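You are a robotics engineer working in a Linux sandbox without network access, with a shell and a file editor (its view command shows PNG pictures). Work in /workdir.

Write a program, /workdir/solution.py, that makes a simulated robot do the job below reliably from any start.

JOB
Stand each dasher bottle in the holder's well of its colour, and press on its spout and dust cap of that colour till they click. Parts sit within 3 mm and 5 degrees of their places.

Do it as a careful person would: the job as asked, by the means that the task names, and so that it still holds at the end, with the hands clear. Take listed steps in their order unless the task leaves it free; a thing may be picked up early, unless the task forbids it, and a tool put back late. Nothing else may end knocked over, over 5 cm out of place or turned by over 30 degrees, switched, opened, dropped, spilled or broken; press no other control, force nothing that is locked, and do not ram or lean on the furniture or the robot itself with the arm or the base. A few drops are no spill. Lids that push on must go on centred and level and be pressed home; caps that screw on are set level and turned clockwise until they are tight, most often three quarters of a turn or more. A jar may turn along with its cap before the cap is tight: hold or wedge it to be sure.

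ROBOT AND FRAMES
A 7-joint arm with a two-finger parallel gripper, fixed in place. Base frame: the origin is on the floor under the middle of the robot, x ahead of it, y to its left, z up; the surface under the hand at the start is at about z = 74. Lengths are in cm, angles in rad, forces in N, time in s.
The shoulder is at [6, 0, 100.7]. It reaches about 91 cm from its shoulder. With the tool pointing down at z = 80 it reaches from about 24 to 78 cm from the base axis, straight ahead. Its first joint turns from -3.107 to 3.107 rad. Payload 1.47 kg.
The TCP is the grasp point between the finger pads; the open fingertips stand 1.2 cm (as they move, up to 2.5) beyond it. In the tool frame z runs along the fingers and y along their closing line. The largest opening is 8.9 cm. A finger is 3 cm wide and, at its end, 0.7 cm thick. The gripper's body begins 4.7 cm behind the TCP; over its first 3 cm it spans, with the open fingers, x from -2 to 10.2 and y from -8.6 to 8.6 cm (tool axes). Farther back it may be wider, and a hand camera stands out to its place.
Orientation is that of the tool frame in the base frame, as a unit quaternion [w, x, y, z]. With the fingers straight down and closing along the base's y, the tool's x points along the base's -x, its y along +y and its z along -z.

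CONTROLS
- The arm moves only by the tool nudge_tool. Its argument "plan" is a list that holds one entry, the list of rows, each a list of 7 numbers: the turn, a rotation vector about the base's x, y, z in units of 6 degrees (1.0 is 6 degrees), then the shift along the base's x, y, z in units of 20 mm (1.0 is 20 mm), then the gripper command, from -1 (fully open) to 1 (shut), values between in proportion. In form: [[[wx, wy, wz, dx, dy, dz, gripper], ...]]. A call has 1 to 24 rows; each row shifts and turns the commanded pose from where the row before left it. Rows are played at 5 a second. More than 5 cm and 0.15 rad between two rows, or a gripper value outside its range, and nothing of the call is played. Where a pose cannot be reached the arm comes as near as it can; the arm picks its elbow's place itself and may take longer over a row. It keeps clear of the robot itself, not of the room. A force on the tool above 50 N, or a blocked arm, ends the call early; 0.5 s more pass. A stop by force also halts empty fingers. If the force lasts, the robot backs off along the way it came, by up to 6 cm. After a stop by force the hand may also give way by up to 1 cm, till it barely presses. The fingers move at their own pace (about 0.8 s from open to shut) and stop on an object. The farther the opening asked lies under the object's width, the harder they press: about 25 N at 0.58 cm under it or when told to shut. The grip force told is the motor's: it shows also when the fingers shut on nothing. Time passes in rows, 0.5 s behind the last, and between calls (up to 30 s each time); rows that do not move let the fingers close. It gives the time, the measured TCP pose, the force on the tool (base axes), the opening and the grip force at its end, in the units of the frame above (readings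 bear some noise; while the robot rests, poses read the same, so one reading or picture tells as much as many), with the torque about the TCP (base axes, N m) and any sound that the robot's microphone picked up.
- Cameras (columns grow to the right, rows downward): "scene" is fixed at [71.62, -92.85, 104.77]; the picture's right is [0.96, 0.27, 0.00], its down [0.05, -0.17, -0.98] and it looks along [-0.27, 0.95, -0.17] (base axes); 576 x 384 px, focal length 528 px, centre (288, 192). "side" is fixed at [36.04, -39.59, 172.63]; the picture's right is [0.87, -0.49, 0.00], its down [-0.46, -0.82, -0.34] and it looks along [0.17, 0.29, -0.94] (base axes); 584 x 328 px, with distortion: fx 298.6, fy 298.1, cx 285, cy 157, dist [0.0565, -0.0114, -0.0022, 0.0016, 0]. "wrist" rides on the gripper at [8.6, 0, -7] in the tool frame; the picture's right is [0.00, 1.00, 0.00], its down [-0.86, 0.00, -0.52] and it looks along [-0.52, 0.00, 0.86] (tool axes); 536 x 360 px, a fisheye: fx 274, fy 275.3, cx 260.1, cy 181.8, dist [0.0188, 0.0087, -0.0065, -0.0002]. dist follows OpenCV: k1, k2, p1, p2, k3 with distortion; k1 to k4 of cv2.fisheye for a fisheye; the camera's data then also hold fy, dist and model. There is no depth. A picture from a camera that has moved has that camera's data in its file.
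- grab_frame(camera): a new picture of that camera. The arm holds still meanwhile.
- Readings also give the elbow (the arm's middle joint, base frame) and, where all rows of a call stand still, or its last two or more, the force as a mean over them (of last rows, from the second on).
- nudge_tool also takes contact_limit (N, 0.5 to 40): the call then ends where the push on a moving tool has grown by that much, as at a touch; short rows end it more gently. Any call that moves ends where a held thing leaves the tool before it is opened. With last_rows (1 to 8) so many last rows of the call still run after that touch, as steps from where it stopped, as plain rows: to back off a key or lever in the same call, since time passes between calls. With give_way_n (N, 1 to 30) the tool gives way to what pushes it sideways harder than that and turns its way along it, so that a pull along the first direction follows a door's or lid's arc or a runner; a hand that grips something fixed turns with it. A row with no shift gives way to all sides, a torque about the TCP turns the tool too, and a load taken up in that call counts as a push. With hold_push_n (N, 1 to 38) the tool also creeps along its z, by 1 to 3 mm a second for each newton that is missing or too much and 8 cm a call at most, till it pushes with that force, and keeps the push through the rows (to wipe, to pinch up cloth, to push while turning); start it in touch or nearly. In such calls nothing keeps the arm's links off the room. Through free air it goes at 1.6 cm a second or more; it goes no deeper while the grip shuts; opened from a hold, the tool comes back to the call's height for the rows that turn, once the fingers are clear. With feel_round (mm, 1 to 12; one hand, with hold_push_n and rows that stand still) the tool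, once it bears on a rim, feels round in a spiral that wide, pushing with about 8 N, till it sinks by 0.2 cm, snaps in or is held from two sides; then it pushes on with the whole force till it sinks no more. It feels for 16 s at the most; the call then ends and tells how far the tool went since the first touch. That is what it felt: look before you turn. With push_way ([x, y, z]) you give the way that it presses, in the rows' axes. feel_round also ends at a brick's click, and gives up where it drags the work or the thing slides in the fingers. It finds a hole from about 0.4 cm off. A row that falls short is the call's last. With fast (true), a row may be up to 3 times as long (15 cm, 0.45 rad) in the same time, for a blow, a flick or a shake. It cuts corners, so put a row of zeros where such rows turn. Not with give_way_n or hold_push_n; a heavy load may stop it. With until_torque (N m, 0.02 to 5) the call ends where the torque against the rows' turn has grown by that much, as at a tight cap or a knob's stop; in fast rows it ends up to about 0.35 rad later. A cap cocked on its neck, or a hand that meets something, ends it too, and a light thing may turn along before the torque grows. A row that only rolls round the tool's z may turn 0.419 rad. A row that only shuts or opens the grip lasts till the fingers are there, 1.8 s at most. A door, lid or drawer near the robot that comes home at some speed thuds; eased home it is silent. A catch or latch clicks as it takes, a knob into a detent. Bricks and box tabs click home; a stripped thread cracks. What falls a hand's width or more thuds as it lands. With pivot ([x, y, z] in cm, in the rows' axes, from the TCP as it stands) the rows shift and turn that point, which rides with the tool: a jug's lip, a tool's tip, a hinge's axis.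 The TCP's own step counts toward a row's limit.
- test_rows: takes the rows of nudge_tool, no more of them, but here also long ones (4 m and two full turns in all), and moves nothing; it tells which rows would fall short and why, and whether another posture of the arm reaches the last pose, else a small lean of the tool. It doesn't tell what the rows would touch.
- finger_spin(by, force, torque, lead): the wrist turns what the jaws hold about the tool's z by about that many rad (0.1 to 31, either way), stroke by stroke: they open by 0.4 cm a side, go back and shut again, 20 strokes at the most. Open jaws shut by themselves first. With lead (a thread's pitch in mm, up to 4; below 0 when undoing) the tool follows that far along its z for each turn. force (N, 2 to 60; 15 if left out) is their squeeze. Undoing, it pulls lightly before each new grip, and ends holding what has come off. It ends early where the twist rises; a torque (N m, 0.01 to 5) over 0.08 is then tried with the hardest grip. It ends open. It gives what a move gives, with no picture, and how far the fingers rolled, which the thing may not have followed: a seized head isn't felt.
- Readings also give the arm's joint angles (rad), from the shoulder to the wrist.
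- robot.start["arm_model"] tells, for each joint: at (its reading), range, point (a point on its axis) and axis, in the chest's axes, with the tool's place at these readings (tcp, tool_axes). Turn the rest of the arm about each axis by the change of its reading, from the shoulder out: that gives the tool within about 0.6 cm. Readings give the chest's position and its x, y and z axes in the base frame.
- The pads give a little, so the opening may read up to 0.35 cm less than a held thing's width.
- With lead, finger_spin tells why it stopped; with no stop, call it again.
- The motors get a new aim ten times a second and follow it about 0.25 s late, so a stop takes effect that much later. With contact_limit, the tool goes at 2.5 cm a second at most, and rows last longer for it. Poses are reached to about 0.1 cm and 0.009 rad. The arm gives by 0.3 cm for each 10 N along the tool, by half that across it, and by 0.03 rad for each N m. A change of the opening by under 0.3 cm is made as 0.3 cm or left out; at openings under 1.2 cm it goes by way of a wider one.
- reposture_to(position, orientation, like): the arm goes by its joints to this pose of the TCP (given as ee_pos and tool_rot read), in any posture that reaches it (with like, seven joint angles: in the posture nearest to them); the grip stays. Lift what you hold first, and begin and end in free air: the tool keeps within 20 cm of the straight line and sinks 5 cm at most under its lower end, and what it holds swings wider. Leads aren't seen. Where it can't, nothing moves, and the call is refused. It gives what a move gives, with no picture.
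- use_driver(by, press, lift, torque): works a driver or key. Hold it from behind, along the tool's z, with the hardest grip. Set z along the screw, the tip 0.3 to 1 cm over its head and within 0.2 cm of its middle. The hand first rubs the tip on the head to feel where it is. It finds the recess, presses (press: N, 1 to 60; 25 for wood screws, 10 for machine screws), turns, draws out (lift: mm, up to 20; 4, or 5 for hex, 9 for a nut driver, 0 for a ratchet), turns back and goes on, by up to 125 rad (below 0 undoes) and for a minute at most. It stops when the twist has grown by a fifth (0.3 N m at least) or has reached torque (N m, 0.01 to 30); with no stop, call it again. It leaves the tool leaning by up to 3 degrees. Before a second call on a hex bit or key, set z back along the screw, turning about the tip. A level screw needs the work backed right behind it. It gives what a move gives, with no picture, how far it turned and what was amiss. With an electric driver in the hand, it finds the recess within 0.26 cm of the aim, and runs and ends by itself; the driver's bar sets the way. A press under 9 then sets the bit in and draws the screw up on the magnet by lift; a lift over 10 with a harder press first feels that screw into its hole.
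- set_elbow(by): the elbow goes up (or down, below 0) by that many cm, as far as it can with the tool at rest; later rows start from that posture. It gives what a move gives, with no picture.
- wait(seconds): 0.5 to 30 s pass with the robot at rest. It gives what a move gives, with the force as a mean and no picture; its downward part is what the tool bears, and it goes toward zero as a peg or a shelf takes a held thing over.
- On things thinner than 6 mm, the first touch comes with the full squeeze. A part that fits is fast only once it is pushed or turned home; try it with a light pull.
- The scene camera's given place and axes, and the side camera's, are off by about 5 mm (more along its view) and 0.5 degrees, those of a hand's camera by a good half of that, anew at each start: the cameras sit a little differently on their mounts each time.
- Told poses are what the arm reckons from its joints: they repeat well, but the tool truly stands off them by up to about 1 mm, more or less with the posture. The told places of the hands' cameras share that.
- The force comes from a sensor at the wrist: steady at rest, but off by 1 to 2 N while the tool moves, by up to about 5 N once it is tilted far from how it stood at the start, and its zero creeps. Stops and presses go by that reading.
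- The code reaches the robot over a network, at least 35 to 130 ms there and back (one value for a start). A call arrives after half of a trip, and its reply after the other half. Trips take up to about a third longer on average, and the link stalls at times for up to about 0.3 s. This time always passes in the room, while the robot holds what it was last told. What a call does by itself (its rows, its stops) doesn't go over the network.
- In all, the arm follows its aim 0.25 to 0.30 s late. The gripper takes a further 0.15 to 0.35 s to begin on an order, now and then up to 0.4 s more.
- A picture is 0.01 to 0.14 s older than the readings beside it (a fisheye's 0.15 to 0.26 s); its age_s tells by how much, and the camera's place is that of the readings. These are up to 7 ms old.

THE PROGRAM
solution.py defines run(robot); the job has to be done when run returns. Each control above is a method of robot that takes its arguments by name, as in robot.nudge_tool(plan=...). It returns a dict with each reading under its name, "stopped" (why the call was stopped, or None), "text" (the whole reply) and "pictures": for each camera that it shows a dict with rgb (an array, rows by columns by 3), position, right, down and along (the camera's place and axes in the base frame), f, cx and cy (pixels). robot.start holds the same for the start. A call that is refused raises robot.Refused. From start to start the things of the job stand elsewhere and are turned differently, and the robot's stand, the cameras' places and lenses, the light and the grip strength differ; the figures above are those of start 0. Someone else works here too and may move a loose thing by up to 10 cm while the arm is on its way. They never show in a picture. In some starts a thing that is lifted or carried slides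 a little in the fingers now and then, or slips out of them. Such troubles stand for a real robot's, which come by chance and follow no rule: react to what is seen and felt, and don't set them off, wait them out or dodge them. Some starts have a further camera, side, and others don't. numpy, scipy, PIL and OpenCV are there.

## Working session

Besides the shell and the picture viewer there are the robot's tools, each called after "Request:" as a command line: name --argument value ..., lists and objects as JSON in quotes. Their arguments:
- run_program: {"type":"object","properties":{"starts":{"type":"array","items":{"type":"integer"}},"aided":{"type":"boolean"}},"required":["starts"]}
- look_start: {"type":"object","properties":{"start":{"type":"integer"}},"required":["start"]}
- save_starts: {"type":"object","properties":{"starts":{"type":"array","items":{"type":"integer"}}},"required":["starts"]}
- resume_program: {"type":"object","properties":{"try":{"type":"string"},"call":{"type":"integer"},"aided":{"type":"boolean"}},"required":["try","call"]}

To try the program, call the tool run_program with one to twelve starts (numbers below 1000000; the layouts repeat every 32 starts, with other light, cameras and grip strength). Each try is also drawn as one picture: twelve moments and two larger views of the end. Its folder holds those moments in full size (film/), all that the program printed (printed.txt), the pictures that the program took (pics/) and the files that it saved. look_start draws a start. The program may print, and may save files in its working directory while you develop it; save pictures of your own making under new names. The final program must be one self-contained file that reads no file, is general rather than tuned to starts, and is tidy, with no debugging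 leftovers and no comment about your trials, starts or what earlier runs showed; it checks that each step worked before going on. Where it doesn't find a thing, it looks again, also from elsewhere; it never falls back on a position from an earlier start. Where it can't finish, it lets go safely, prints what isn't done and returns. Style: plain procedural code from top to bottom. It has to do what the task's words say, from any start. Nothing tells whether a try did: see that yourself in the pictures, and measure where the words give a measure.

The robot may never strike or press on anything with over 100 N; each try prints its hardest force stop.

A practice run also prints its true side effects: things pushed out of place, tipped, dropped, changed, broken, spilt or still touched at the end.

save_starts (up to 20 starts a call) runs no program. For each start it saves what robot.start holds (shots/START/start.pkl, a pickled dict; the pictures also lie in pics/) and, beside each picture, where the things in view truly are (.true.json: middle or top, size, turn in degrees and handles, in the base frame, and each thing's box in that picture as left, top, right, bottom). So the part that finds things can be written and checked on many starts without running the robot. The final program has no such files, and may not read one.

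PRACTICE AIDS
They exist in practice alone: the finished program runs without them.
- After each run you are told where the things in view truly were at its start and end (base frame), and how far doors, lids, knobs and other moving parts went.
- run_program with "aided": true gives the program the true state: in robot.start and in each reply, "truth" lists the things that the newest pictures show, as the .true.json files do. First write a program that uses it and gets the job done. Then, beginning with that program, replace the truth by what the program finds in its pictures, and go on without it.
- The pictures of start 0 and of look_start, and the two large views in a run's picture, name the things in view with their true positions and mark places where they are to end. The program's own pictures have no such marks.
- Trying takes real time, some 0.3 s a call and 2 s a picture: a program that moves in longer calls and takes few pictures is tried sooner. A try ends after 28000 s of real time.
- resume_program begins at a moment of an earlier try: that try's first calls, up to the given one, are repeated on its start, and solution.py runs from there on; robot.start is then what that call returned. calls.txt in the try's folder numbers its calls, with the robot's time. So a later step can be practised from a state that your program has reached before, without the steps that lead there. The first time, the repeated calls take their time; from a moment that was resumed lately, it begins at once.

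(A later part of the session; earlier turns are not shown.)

View /workdir/v/a.png

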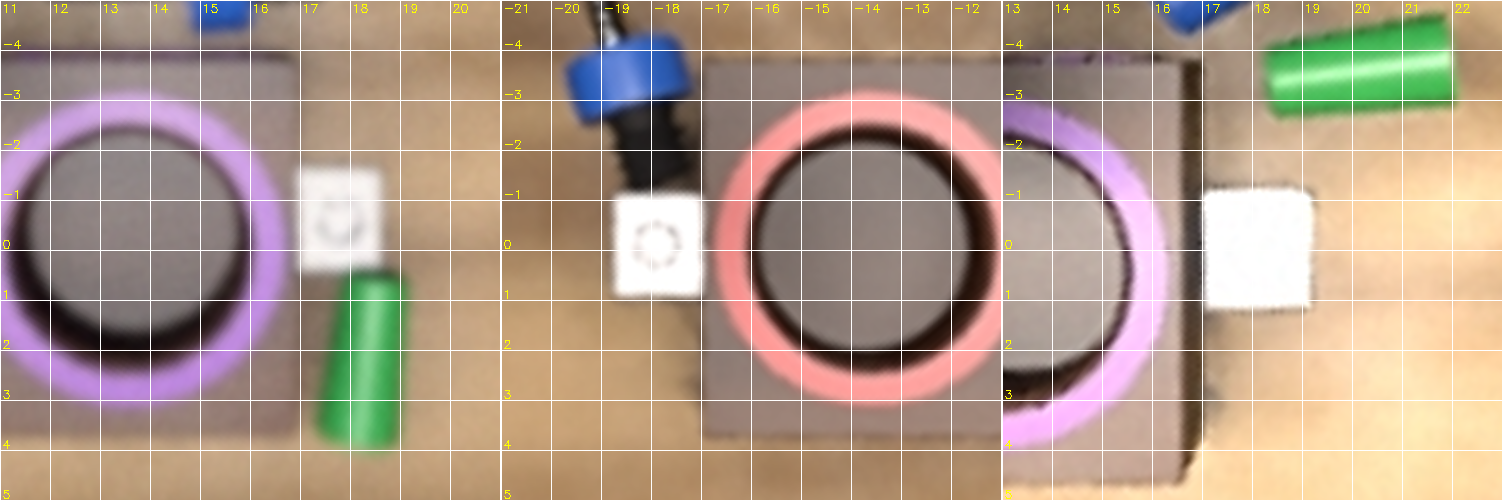

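```bash
cd /workdir && ls && ls src && cat build.py && cat src/p1.py
```

```text
a1.py
a2.py
a3.py
a4.py
a5.py
all2.sh
ba0.py
build.py
cam0.py
d.py
e1.py
e2.py
e3.py
e4.py
k0.py
lib0.py
mont.py
pics
runs
shots
show.sh
solution.py
src
start0
tr.py
up.py
v
vis1.py
dev.py
p1.py
p2.py
p3.py
p4.py
p5.py
x1.py
import sys,re
parts=sys.argv[1:]
final='final' in parts
txt=''.join(open(f'/workdir/src/{p}.py').read() for p in parts if p!='final')
if final: txt=''.join(l for l in txt.splitlines(True) if '#DBG' not in l)
open('/workdir/solution.py','w').write(txt)
print(len(txt.splitlines()),'lines')
"""Stands five dasher bottles in their wells and presses on their spouts and dust caps.

Lengths are in cm, in the base frame. A thing is a body of revolution, placed by the middle of its lower end
(base) and its axis. A pose is a pair of the TCP's position and the tool's rotation matrix.
"""
from functools import lru_cache
from itertools import product
from types import SimpleNamespace

import cv2
import numpy as np
from scipy.optimize import least_squares
from scipy.spatial.transform import Rotation

UP = np.array([0.0, 0.0, 1.0])
TABLE = 74.0
COLOURS = ["red", "yellow", "green", "blue", "purple"]

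# Sections of each kind of thing: lower and upper height, lower and upper radius, and what it is made of.
PLASTIC, GLASS, RUBBER, STEEL = range(4)
SECTIONS = {
    "bottle": [(0, 7.0, 2.2, 2.2, GLASS), (7.0, 8.6, 2.2, 1.17, GLASS), (8.6, 10.5, 1.17, 1.17, GLASS)],
    "spout": [(1.6, 3.0, 1.3, 1.3, PLASTIC), (0, 1.6, 0.78, 0.8, RUBBER), (3.0, 6.1, 0.36, 0.17, STEEL)],
    "dust cap": [(0, 3.6, 0.95, 0.68, PLASTIC)],
}
LENGTH = {"bottle": 10.5, "spout": 6.1, "dust cap": 3.6}
MIDDLE = {"bottle": 3.5, "spout": 2.3, "dust cap": 1.8}
LYING_HEIGHT = {"bottle": 2.2, "spout": 1.3, "dust cap": 0.82}
LYING_DIP = {"bottle": 0.0, "spout": 0.0, "dust cap": 0.072}
SEAT_HEIGHT = {"spout": 8.9, "dust cap": 3.0}
ENTRY_DEPTH = {"bottle": 2.6, "spout": 1.6, "dust cap": 3.0}
LEAST_MATCH = {"bottle": 0.22, "spout": 0.36, "dust cap": 0.42}

# Grips across a thing: the angle of the fingers from its axis, the height of the fingertips on it and its width there.
GRIPS = {
    "bottle": [(0, 8.65, 2.3), (15, 8.75, 2.3), (30, 8.9, 2.3), (60, 4.7, 4.4)],
    "spout": [(0, 1.75, 2.6), (15, 2.1, 2.6), (30, 1.9, 2.6), (50, 2.3, 2.6), (60, 2.4, 2.6), (75, 2.5, 2.6), (90, 2.3, 2.6),
              (105, 2.3, 2.6), (120, 2.3, 2.6), (130, 2.3, 2.6), (0, 3.4, 0.65), (15, 3.6, 0.65), (30, 3.9, 0.65)],
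    "dust cap": [(0, 0.7, 1.75), (15, 0.9, 1.75), (30, 1.1, 1.7), (50, 1.45, 1.6), (60, 1.55, 1.6), (75, 1.7, 1.7),
                 (90, 1.8, 1.8), (105, 1.9, 1.8), (120, 2.1, 1.8), (130, 2.2, 1.8)],
}
GRIP_DEPTH = {"bottle": 1.2, "spout": 1.1, "dust cap": 0.62}

WELL_PITCH = 6.8
WELL_FLOOR = 1.0
RING_RADII = (2.47, 3.11)
HOLDER_HALF = np.array([17.2, 3.8, 1.8])
BLOCK_HALF = np.array([12.0, 2.25, 1.3])
BOARD_LEAN = np.radians(27)

SHOULDER = np.array([6.0, 0.0, 100.7])
UPPER_ARM = np.array([5.25, 0.0, 29.3])
FOREARM = np.array([-7.75, 0.0, 34.25])
HAND = np.array([-7.6, 0.0, 24.69])
FLANGE = np.diag([-1.0, -1.0, 1.0])
JOINT_LOW = np.array([-2.9, -1.9, -2.9, 0.55, -2.9, -1.55, -2.9])
JOINT_HIGH = np.array([2.9, 1.9, 2.9, 2.9, 2.9, 2.9, 2.9])
CAMERA = np.array([8.6, 0.0, -7.0])
VIEW_TILT = np.radians(23)
FULL_OPENING = 8.88

# Boxes round the gripper's body, its side box, the wrist, the camera and its strut: x, y and z ranges in the tool frame.
HAND_BOXES = [(-2.2, 2.2, -5, 5, -7.5, -4.6), (-3.6, 3.6, -5.2, 5.2, -17, -7.5), (-5.6, -3.3, -2.5, 2.5, -11.7, -8.1),
              (-3.8, 3.8, -3.8, 3.8, -24, -17), (7.6, 10.5, -1.4, 1.4, -9.7, -6.6), (3.5, 8, -1, 1, -12.5, -9)]


# ---------------------------------------------------------------- geometry

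def norm(v):
    return np.linalg.norm(v, axis=-1)


def unit(v):
    return v / (norm(v)[..., None] + 1e-12)


def ramp(x, zero, one):
    return np.clip((x - zero) / (one - zero), 0, 1)


def wrap(angle):
    return (angle + np.pi) % (2 * np.pi) - np.pi


def bearing(v):
    return np.arctan2(v[1], v[0])


def rot_z(angle):
    c, s, o = np.cos(angle), np.sin(angle), np.zeros_like(angle)
    return np.stack([c, -s, o, s, c, o, o, o, o + 1], -1).reshape(np.shape(angle) + (3, 3))


def rot_y(angle):
    c, s, o = np.cos(angle), np.sin(angle), np.zeros_like(angle)
    return np.stack([c, o, s, o, o + 1, o, -s, o, c], -1).reshape(np.shape(angle) + (3, 3))


def rot_about(vector):
    return Rotation.from_rotvec(vector).as_matrix()


def tool_frame(heading, tilt):
    """The tool with its camera on the side of `heading`, its fingers pointing `tilt` from straight down to that side."""
    return rot_z(heading) @ rot_y(-tilt) @ np.diag([1.0, -1.0, -1.0])


def raised(pose, by):
    return pose[0] + by * UP, pose[1]


def middle(thing):
    return thing.base + MIDDLE[thing.kind] * thing.axis


def forward(q):
    """TCP, tool rotation, elbow and wrist for joint angles."""
    rot = rot_z(q[..., 0]) @ rot_y(q[..., 1]) @ rot_z(q[..., 2])
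    elbow = SHOULDER + rot @ UPPER_ARM
    rot = rot @ rot_y(q[..., 3])
    wrist = elbow + rot @ FOREARM
    rot = rot @ rot_z(q[..., 4]) @ rot_y(q[..., 5])
    return wrist + rot @ HAND, rot @ rot_z(q[..., 6]) @ FLANGE, elbow, wrist


def strain(q):
    """How far postures are from an easy one: elbow up, wrist untwisted, arm neither folded nor stretched."""
    return (q[..., 2] ** 2 + 0.2 * q[..., 4] ** 2 + 0.02 * q[..., 6] ** 2 + 2 * ramp(q[..., 3], 2.55, 2.9)
            + ramp(q[..., 3], 0.9, 0.55) + ramp(q[..., 1], -0.6, -1.1) + 0.5 * ramp(abs(q[..., 6]), 2.5, 2.9))


def posture(pose, near=None):
    """The easiest joint angles for a pose (or those nearest to `near`), or None if it is out of reach."""
    q7 = np.linspace(-2.9, 2.9, 500)
    rot6 = pose[1] @ FLANGE @ rot_z(-q7)
    span = pose[0] - rot6 @ HAND - SHOULDER
    bend = (norm(span) ** 2 - UPPER_ARM @ UPPER_ARM - FOREARM @ FOREARM) / (2 * norm(UPPER_ARM) * norm(FOREARM))
    q4 = np.arctan2(*UPPER_ARM[::2]) - np.arctan2(*FOREARM[::2]) + np.arccos(np.clip(bend, -1, 1))
    in_forearm = rot_y(-q4) @ UPPER_ARM + FOREARM
    in_hand = np.einsum("nji,nj->ni", rot6, span)
    sine = -in_hand[:, 1] / in_forearm[:, 0]
    twist = np.arcsin(np.clip(sine, -1, 1))
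    found = []
    for q5 in (twist, wrap(np.pi - twist)):
        q6 = wrap(np.arctan2(in_forearm[:, 0] * np.cos(q5), in_forearm[:, 2]) - np.arctan2(in_hand[:, 0], in_hand[:, 2]))
        m = rot6 @ rot_y(-q6) @ rot_z(-q5) @ rot_y(-q4)
        for s in (1, -1):
            found.append(np.stack([np.arctan2(s * m[:, 1, 2], s * m[:, 0, 2]), s * np.arccos(np.clip(m[:, 2, 2], -1, 1)),
                                   np.arctan2(s * m[:, 2, 1], -s * m[:, 2, 0]), q4, q5, q6, q7], 1))
    q = np.concatenate(found)[np.tile((abs(bend) < 1) & (abs(sine) < 1), 4)]
    q = q[((q > JOINT_LOW) & (q < JOINT_HIGH)).all(1)]
    if len(q):
        return q[np.argmin(strain(q) if near is None else norm(q - near))]
    return None


def fingertip(opening):
    """How far the fingertips stand beyond the TCP."""
    return np.sqrt(30.25 - (opening / 2 - 0.9) ** 2) - 3


def box_surface(x0, x1, y0, y1, z0, z1):
    ticks = [np.linspace(a, b, int((b - a) / 2) + 2) for a, b in ((x0, x1), (y0, y1), (z0, z1))]
    grid = np.stack(np.meshgrid(*ticks), -1).reshape(-1, 3)
    return grid[((grid == (x0, y0, z0)) | (grid == (x1, y1, z1))).any(1)]


@lru_cache(maxsize=64)
def hand_points(opening):
    """Points on the hand in the tool frame, and the gap that each is to keep."""
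    profile = [(0, 0), (0.7, 0), (0.7, 1.0), (1.3, 1.3), (1.35, 2.5), (1.4, 3.7), (2.6, 4.8), (3.8, 5.9), (4.8, 7), (4.6, 8.5)]
    fingers = np.array([(x, side * (opening / 2 + out), fingertip(opening) - back)
                        for out, back in profile for x in np.linspace(-1.5, 1.5, 5) for side in (1, -1)])
    points = np.concatenate([fingers] + [box_surface(*box) for box in HAND_BOXES])
    return points, 0.1 + 0.7 * ramp(fingertip(opening) - points[:, 2], 2, 8)


def thing_points(kind, base, axis):
    """Points on the surface of a thing."""
    across = unit(np.cross(axis, [0.3, 0.9, 0.1]))
    rim = np.array([rot_about(axis * a) @ across for a in np.arange(8) * np.pi / 4])
    return np.concatenate([base + (h0 + t * (h1 - h0)) * axis + (r0 + t * (r1 - r0)) * rim
                           for h0, h1, r0, r1, _ in SECTIONS[kind] for t in (0, 0.5, 1)])


def box_distance(box, points):
    over = abs((points - box.centre) @ box.frame) - box.half
    return norm(np.maximum(over, 0)) + np.minimum(over.max(-1), 0)


def thing_distance(thing, points):
    height = (points - thing.base) @ thing.axis
    radius = norm(points - thing.base - height[..., None] * thing.axis)
    gaps = []
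    for h0, h1, r0, r1, _ in SECTIONS[thing.kind]:
        out, over = radius - np.interp(height, (h0, h1), (r0, r1)), abs(height - (h0 + h1) / 2) - (h1 - h0) / 2
        gaps.append(np.hypot(np.maximum(out, 0), np.maximum(over, 0)) + np.minimum(np.maximum(out, over), 0))
    return np.min(gaps, 0)


def distance(job, points, things):
    """Distance of points from the robot's column, the fittings on the table and the given things."""
    gaps = np.hypot(norm(points[..., :2] - SHOULDER[:2]), np.maximum(points[..., 2] - 106, 0)) - 9
    for box in job.fittings.values():
        gaps = np.minimum(gaps, box_distance(box, points))
    for thing in things:
        close = norm(points - middle(thing)) < LENGTH[thing.kind] + 3
        gaps[close] = np.minimum(gaps[close], thing_distance(thing, points[close]))
    return gaps


def located(job, but=None):
    return [t for t in job.things if t.base is not None and t is not but]


def by_holder(job, along, behind, height):
    """The point that far along the row of wells, behind it and above the table."""
    return np.array([*job.place[:2], TABLE + height]) + rot_z(job.place[3]) @ [along, behind, 0]


def well_floor(job, colour):
    return by_holder(job, (COLOURS.index(colour) - 2) * WELL_PITCH, 0, WELL_FLOOR)


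def arm_gap(job, q):
    """The least gap between the arm's links and the fittings or the height of the tallest thing."""
    tcp, rot, elbow, wrist = forward(q)
    spots = np.stack([elbow, (elbow + wrist) / 2, (elbow + 3 * wrist) / 4, wrist, tcp - 25 * rot[..., 2]])
    return min([spots[..., 2].min() - TABLE - 14] + [box_distance(b, spots).min() for b in job.fittings.values()]) - 6
```

```bash
cd /workdir && cat src/p2.py src/p3.py
```

```text
# ---------------------------------------------------------------- motion

def note(job, reply):
    """Keeps the readings of a reply."""
    job.reading = reply
    job.pose = np.array(reply["ee_pos"], float), Rotation.from_quat(np.roll(reply["tool_rot"], -1)).as_matrix()
    job.clicked |= any(word in str(reply.get("heard")) for word in ("snap", "click"))
    if job.held and reply["opening"] < 0.45 * job.hold.width:
        dbg('SLIPPED OUT', job.held.colour, job.held.kind)  #DBG
        job.held = None
    return reply


def move(job, pose, step=3.0, **guard):
    """Moves the tool straight to a pose, `step` cm a row. Tells whether it went all the way."""
    shift = pose[0] - job.aim[0]
    turn = Rotation.from_matrix(pose[1] @ job.aim[1].T).as_rotvec()
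    count = int(max(1, np.ceil(norm(shift) / step), np.ceil(norm(turn) / 0.14)))
    row = [*(turn / count / np.radians(6)).tolist(), *(shift / count / 2).tolist(), job.grip]
    for done in range(0, count, 24):
        reply = note(job, job.robot.nudge_tool(plan=[[row] * min(24, count - done)], **guard))
        if reply["stopped"] or any(key.startswith("out of reach") for key in reply):
            job.aim = job.pose
            return False
    job.aim = pose
    return True


def set_opening(job, opening):
    job.grip = float(np.clip(1 - 2 * opening / FULL_OPENING, -1, 1))
    note(job, job.robot.nudge_tool(plan=[[[0.0] * 6 + [job.grip]]]))


def swing_is_free(job, q0, q1):
    """Whether hand, load and arm stay clear, and a held bottle upright, as the joints turn from q0 to q1."""
    q = np.linspace(q0, q1, 30)
    tcp, rot, _, _ = forward(q)
    points = hand_points(job.reading["opening"])[0][::2]
    if job.held:
        points = np.concatenate([points, thing_points(job.held.kind, job.hold.base, job.hold.axis)])
        upright = (rot @ job.hold.axis)[:, 2]
        if job.held.kind == "bottle" and upright.min() < min(upright[0], upright[-1]) - 0.05:
            return False
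    points = tcp[:, None] + points @ rot.transpose(0, 2, 1)
    return points[..., 2].min() > job.floor and arm_gap(job, q) > 1 and distance(job, points, located(job)).min() > 1.5


def swing(job, pose, q):
    try:
        reply = job.robot.reposture_to(position=pose[0].tolist(), like=q.tolist(),
                                       orientation=np.roll(Rotation.from_matrix(pose[1]).as_quat(), 1).tolist())
    except job.robot.Refused:
        dbg('REFUSED', pose[0], q)  #DBG
        return False
    note(job, reply)
    job.aim = job.pose if reply["stopped"] else pose
    return not reply["stopped"]


def travel(job, pose):
    """Goes to a pose: straight up as far as needed, across by the joints, and straight down."""
    start, joints, load, refusals = job.aim, np.array(job.reading["joint angles"]), job.held, 0
    for rise, drop in sorted(product((0, 3, 6, 9, 12, 15, 20, 26, 33), repeat=2), key=lambda pair: sum(pair) + max(pair)):
        q0 = posture(raised(start, rise), joints) if rise else joints
        q1 = posture(raised(pose, drop))
        if q0 is None or q1 is None or not swing_is_free(job, q0, q1):
            continue
        dbg('travel', pose[0], 'rise', rise, 'drop', drop, q1)  #DBG
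        if norm(raised(start, rise)[0] - job.aim[0]) > 0.1 and not move(job, raised(start, rise)):
            return False
        if swing(job, raised(pose, drop), q1):
            return job.held is load and (not drop or move(job, pose, step=2))
        refusals += 1
        if job.reading["stopped"] or refusals == 3:
            return False
    dbg('NO PATH', pose[0])  #DBG
    return False


# ---------------------------------------------------------------- pictures

def colour_maps(rgb):
    """How much each pixel has of each of the five colours, and how dark it is, how like wood and how much of an edge."""
    image = cv2.GaussianBlur(rgb.astype(np.float32) / 255, (0, 0), 0.7)
    hue, sat, val = cv2.split(cv2.cvtColor(image, cv2.COLOR_RGB2HSV))
    wood = (hue > 18) & (hue < 48) & (sat > 0.22) & (sat < 0.65) & (val > 0.3)
    wood_hue, wood_sat = (np.median(hue[wood]), np.median(sat[wood])) if wood.sum() > 2000 else (32, 0.42)
    red = (hue + 180) % 360 - 180
    yellow = np.minimum(hue - wood_hue, 20) / 12 + (sat - wood_sat - 0.13) / 0.3
    maps = [ramp(red, 0.65 * wood_hue, 0.25 * wood_hue) * ramp(red, -30, -18) * ramp(sat, 0.2, 0.4),
            ramp(yellow, 0.45, 1.15) * ramp(hue, 85, 70) * ramp(hue - wood_hue, -4, 0) * ramp(sat, 0.15, 0.3),
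            ramp(hue, 65, 100) * ramp(hue, 175, 160) * ramp(sat, 0.12, 0.3),
            ramp(hue, 185, 200) * ramp(hue, 250, 238) * ramp(sat, 0.15, 0.35),
            ramp(hue, 245, 260) * ramp(hue, 340, 320) * ramp(sat, 0.17, 0.35)]
    maps = {name: np.float32(m * ramp(sat * val, 0.03, 0.07)) for name, m in zip(COLOURS, maps)}
    maps["dark"] = -np.log(image + np.float32(0.08)).mean(2)
    maps["wood"] = np.float32(ramp(abs(hue - wood_hue), 14, 8) * ramp(sat / wood_sat, 0.5, 0.75) * ramp(val, 0.1, 0.2))
    maps["edge"] = np.minimum(np.hypot(*np.gradient(np.log(image + np.float32(0.08)), axis=(0, 1))).max(2) * 8, 1)
    return maps


def aim_camera(pic, correction):
    pic.position = pic.told[0] + pic.told[1] @ correction[:3]
    pic.axes = pic.told[1] @ rot_about(correction[3:])


def project(pic, points):
    d = (points - pic.position) @ pic.axes
    off = np.hypot(d[..., 0], d[..., 1]) + 1e-9
    angle = np.minimum(np.arctan2(off, d[..., 2]), 1.5)
    a2, k = angle * angle, pic.dist
    return pic.centre + pic.focal * d[..., :2] * (angle * (1 + a2 * (k[0] + a2 * (k[1] + a2 * (k[2] + a2 * k[3])))) / off)[..., None]


def sample(image, pixels):
    return cv2.remap(image, np.float32(pixels), None, cv2.INTER_LINEAR)


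def paint(image, pic, points, value, grow=1):
    """Fills the outline of a convex body."""
    hull = cv2.convexHull(np.int32(np.round(project(pic, points))))
    cv2.fillConvexPoly(image, hull, value)
    cv2.polylines(image, [hull], True, value, grow)


def mount(pic, correction):
    """Sets a picture's camera place (the told one, corrected in the camera's axes) and masks the fingers in it."""
    aim_camera(pic, correction)
    pic.free = np.pad(np.ones(np.array(pic.rgb.shape[:2]) - 8, np.float32), 4)
    tip = fingertip(pic.opening)
    for side, (thickness, near, far) in product((1, -1), ((1.3, 0, 3.8), (3.5, 3, 7))):
        inner, outer = sorted(side * (pic.opening / 2 + np.array([0.1, thickness])))
        paint(pic.free, pic, pic.pose[0] + box_surface(-1.55, 1.55, inner, outer, tip - far, tip - near) @ pic.pose[1].T, 0)


def unpack(frame, pose, opening, correction):
    axes = Rotation.from_matrix(np.stack([frame["right"], frame["down"], frame["along"]], 1)).as_matrix()
    pic = SimpleNamespace(told=(np.array(frame["position"]), axes), pose=pose, opening=opening, dist=frame["dist"],
                          centre=np.array([frame["cx"], frame["cy"]]), focal=np.array([frame["f"], frame["fy"]]),
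                          rgb=frame["rgb"], maps=colour_maps(frame["rgb"]))
    mount(pic, correction)
    return pic


def take_picture(job):
    note(job, job.robot.wait(seconds=0.6))
    frame = job.robot.grab_frame(camera="wrist")["pictures"]["wrist"]
    return unpack(frame, job.pose, job.reading["opening"], job.correction)


def view_pose(eye, target, heading):
    """The pose that puts the camera at `eye`, with `target` in the part of the picture that the fingers leave free."""
    sight = unit(target - eye)
    turn = np.cross(-UP, sight)
    rot = rot_about(unit(turn) * np.arccos(-sight[2])) @ tool_frame(heading, VIEW_TILT)
    return eye - rot @ CAMERA, rot


def look_from(job, eye, target, turn=0.0):
    """A picture of `target` from `eye`, or from as near to it as the arm gets; None if it gets to no such place."""
    inward = unit((SHOULDER - eye) * [1, 1, 0])
    for back, share in ((0, 1), (0, 0.5), (0, 0), (5, 0), (-5, 0), (10, 0), (-10, 0), (16, 0), (24, 0)):
        pose = view_pose(eye + back * inward, target, bearing(-inward) + share * turn)
        q = posture(pose)
        if q is None or strain(q) > 1.5:
            continue
        points = pose[0] + hand_points(FULL_OPENING)[0] @ pose[1].T
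        if distance(job, points, located(job)).min() > 2.5 and travel(job, pose):
            return take_picture(job)
    return None


def plan_grid(origin, frame, half, step):
    """Points of a level grid round `origin`, with columns along the frame's x and rows along its y."""
    x, y = np.meshgrid(*[np.arange(-h, h + step / 2, step) for h in half])
    return origin + np.stack([x, y, 0 * x], -1) @ frame.T


def plan_view(views, name, grid):
    """The mean over the views (pictures with their masks) of one map, as it falls on a grid of points."""
    total, weight = 0, 0.3
    for pic, mask in views:
        pixels = project(pic, grid)
        seen = sample(mask, pixels)
        total, weight = total + seen * sample(pic.maps[name], pixels), weight + seen
    return total / weight


def edge_offsets(image, pixels, normals, reach):
    """How far along each normal the nearest strong fall of the image lies, and how large that fall is."""
    t = np.arange(-reach - 1.5, reach + 1.6, 0.5)
    values = sample(image, pixels[:, None] + normals[:, None] * t[:, None])
    falls, t = values[:, :-4] - values[:, 4:], t[2:-2]
    best = (falls * np.exp(-0.5 * (t / (reach + 0.5)) ** 2)).argmax(1)
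    size = falls[np.arange(len(best)), best]
    weights = np.clip(falls - 0.5 * size[:, None], 0, None) * (abs(t - t[best, None]) <= 2)
    return weights @ t / (weights.sum(1) + 1e-9), size


# ---------------------------------------------------------------- finding the holder, the block, the board and the table

def spot_row(pics, names, grid, radius, pitch):
    """How well five rings in a row show in the named maps, and the row's centre and heading."""
    step = norm(grid[0, 1] - grid[0, 0])
    off = abs(norm(plan_grid(np.zeros(3), np.eye(3), [step * np.ceil(radius / step + 4)] * 2, step)) - radius) / step
    kernel = np.float32((off < 1) / (off < 1).sum() - (abs(off - 3) < 1) / (abs(off - 3) < 1).sum())
    views = [(pic, pic.free) for pic in pics]
    rings = {name: np.sqrt(np.clip(cv2.filter2D(plan_view(views, name, grid), -1, kernel), 0, 1)) for name in set(names)}
    best = (-1, None)
    for heading in np.radians(np.arange(0, 360, 1.0)):
        along = rot_z(heading)[:2, 0] * pitch / step
        total = sum(np.roll(rings[name], np.int32(np.round((2 - i) * along)), (1, 0)) for i, name in enumerate(names)) / 5
        if total.max() > best[0]:
            best = (total.max(), np.append(grid.reshape(-1, 3)[total.argmax()], heading))
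    return best


def ring_points(place, grow=0.0):
    """Points on the inner and outer edges of the rings, and +1 for outer ones, -1 for inner ones."""
    well, outer, angle = [a.ravel() for a in np.meshgrid(np.arange(-2, 3), [0, 1], np.arange(32) * np.pi / 16)]
    radius = np.take(RING_RADII, outer) + grow
    local = np.stack([well * WELL_PITCH + radius * np.cos(angle), radius * np.sin(angle), 0 * angle], 1)
    return place[:3] + local @ rot_z(place[3]).T, 2 * outer - 1


def fit_rings(pics, place, correction):
    """Fits the holder's place (x, y, z, heading) and the camera's mount to the rings' edges in the pictures."""
    def misses(x, edges):
        for pic in pics:
            aim_camera(pic, x[4:])
        points = ring_points(x[:4])[0]
        gaps = [((project(pic, points[ok]) - pixels) * normals).sum(1) for pic, (ok, pixels, normals) in zip(pics, edges)]
        return np.concatenate(gaps + [(x[2:3] - TABLE - 3.6) / 0.003, x[4:7] / 0.2, x[7:] / 0.005])

    x = np.concatenate([place, correction])
    for reach in (4, 3, 2, 1.5, 1.5):
        edges = []
        points, sides = ring_points(x[:4])
        for pic in pics:
            mount(pic, x[4:])
            pixels = project(pic, points)
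            outward = project(pic, ring_points(x[:4], 0.1)[0]) - pixels
            normals = unit(outward) * sides[:, None]
            offsets, size = edge_offsets(cv2.GaussianBlur(np.float32(pic.rgb.max(2)), (0, 0), 0.6), pixels, normals, reach)
            ok = (size > 20) & (norm(outward) > 0.35) & (sample(pic.free, pixels[None])[0] > 0.99)
            edges.append((ok, (pixels + normals * offsets[:, None])[ok], normals[ok]))
        x = least_squares(misses, x, loss="cauchy", f_scale=0.5, x_scale="jac", args=(edges,)).x
    for pic in pics:
        mount(pic, x[4:])
    return x[:4], x[4:]


def standing_box(place, half):
    return SimpleNamespace(centre=np.array([place[0], place[1], TABLE + half[2]]), frame=rot_z(place[3]), half=half)


def leaning_board(foot, heading):
    """The room that the leaflet's board takes, from a point on its foot line."""
    frame = rot_z(heading) @ rot_about([-BOARD_LEAN, 0, 0])
    return SimpleNamespace(centre=foot + frame @ [0, 15, 10], frame=frame, half=np.array([40, 15, 20.5]))


def find_holder(job):
    """Looks round from high up until the coloured rings show."""
    pics = []
    for heading in np.radians([0, 45, 22, -40, 85, -20, 65]):
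        eye = rot_z(heading) @ [48, 0, TABLE + 52]
        pics += filter(None, [look_from(job, eye, eye - 52 * UP)])
        if len(pics) >= 2:
            grid = plan_grid(np.array([35, 10, TABLE + 2 * HOLDER_HALF[2]]), np.eye(3), (60, 80), 0.4)
            match, job.place = spot_row(pics, COLOURS, grid, np.mean(RING_RADII), WELL_PITCH)
            dbg('holder', match, job.place)  #DBG
            if match > 0.4:
                return True
    return False


def find_block(job, pics):
    grid = plan_grid(by_holder(job, 0, -4, 2 * BLOCK_HALF[2]), np.eye(3), (32, 32), 0.2)
    match, place = spot_row(pics, ["edge"] * 5, grid, 0.88, 4.8)
    dbg('block', match, place)  #DBG
    if match > 0.25:
        job.fittings["block"] = standing_box(place, BLOCK_HALF)


def find_board(job, pics):
    """Finds the line behind the holder at which the wood ends."""
    best = -1
    for heading in job.place[3] + np.radians(np.arange(-8, 9)):
        grid = plan_grid(by_holder(job, 5, 26, 0), rot_z(heading), (13, 10), 0.25)
        wood = plan_view([(pic, pic.free) for pic in pics], "wood", grid).mean(1)
        falls = wood[:-4] - wood[4:]
        if falls.max() > best:
            best = falls.max()
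            job.fittings["board"] = leaning_board(grid[falls.argmax() + 1].mean(0), heading)


def find_table(job, pics):
    """Finds spots that lie well inside the table's edges."""
    grid = plan_grid(by_holder(job, 4, 0, 0), rot_z(job.place[3]), (36, 30), 0.5)
    wood = np.uint8(plan_view([(pic, pic.free) for pic in pics], "wood", grid) > 0.6)
    wood = cv2.morphologyEx(wood, cv2.MORPH_OPEN, np.ones((7, 7)))
    if wood.any():
        cv2.fillConvexPoly(wood, cv2.convexHull(cv2.findNonZero(wood)), 1)
    inside = cv2.distanceTransform(np.pad(wood, 1), cv2.DIST_L2, 5)[1:-1, 1:-1] * 0.5 > 6
    job.spots = grid[::5, ::5][inside[::5, ::5]]


def look_round(job, shift=0.0):
    """Pictures of the whole work place from five sides."""
    set_opening(job, FULL_OPENING)
    pics = []
    for along, behind, height, turn in ((-13, -11, 40, 0.7), (-13, 8, 42, 0), (2, 0, 38, -1.2), (17, 8, 42, 0), (15, -11, 40, 0.8)):
        eye = by_holder(job, along + shift, behind + shift / 2, height)
        pics += filter(None, [look_from(job, eye, by_holder(job, along * 0.6 + shift, behind * 0.6, 0), turn)])
    return pics
```

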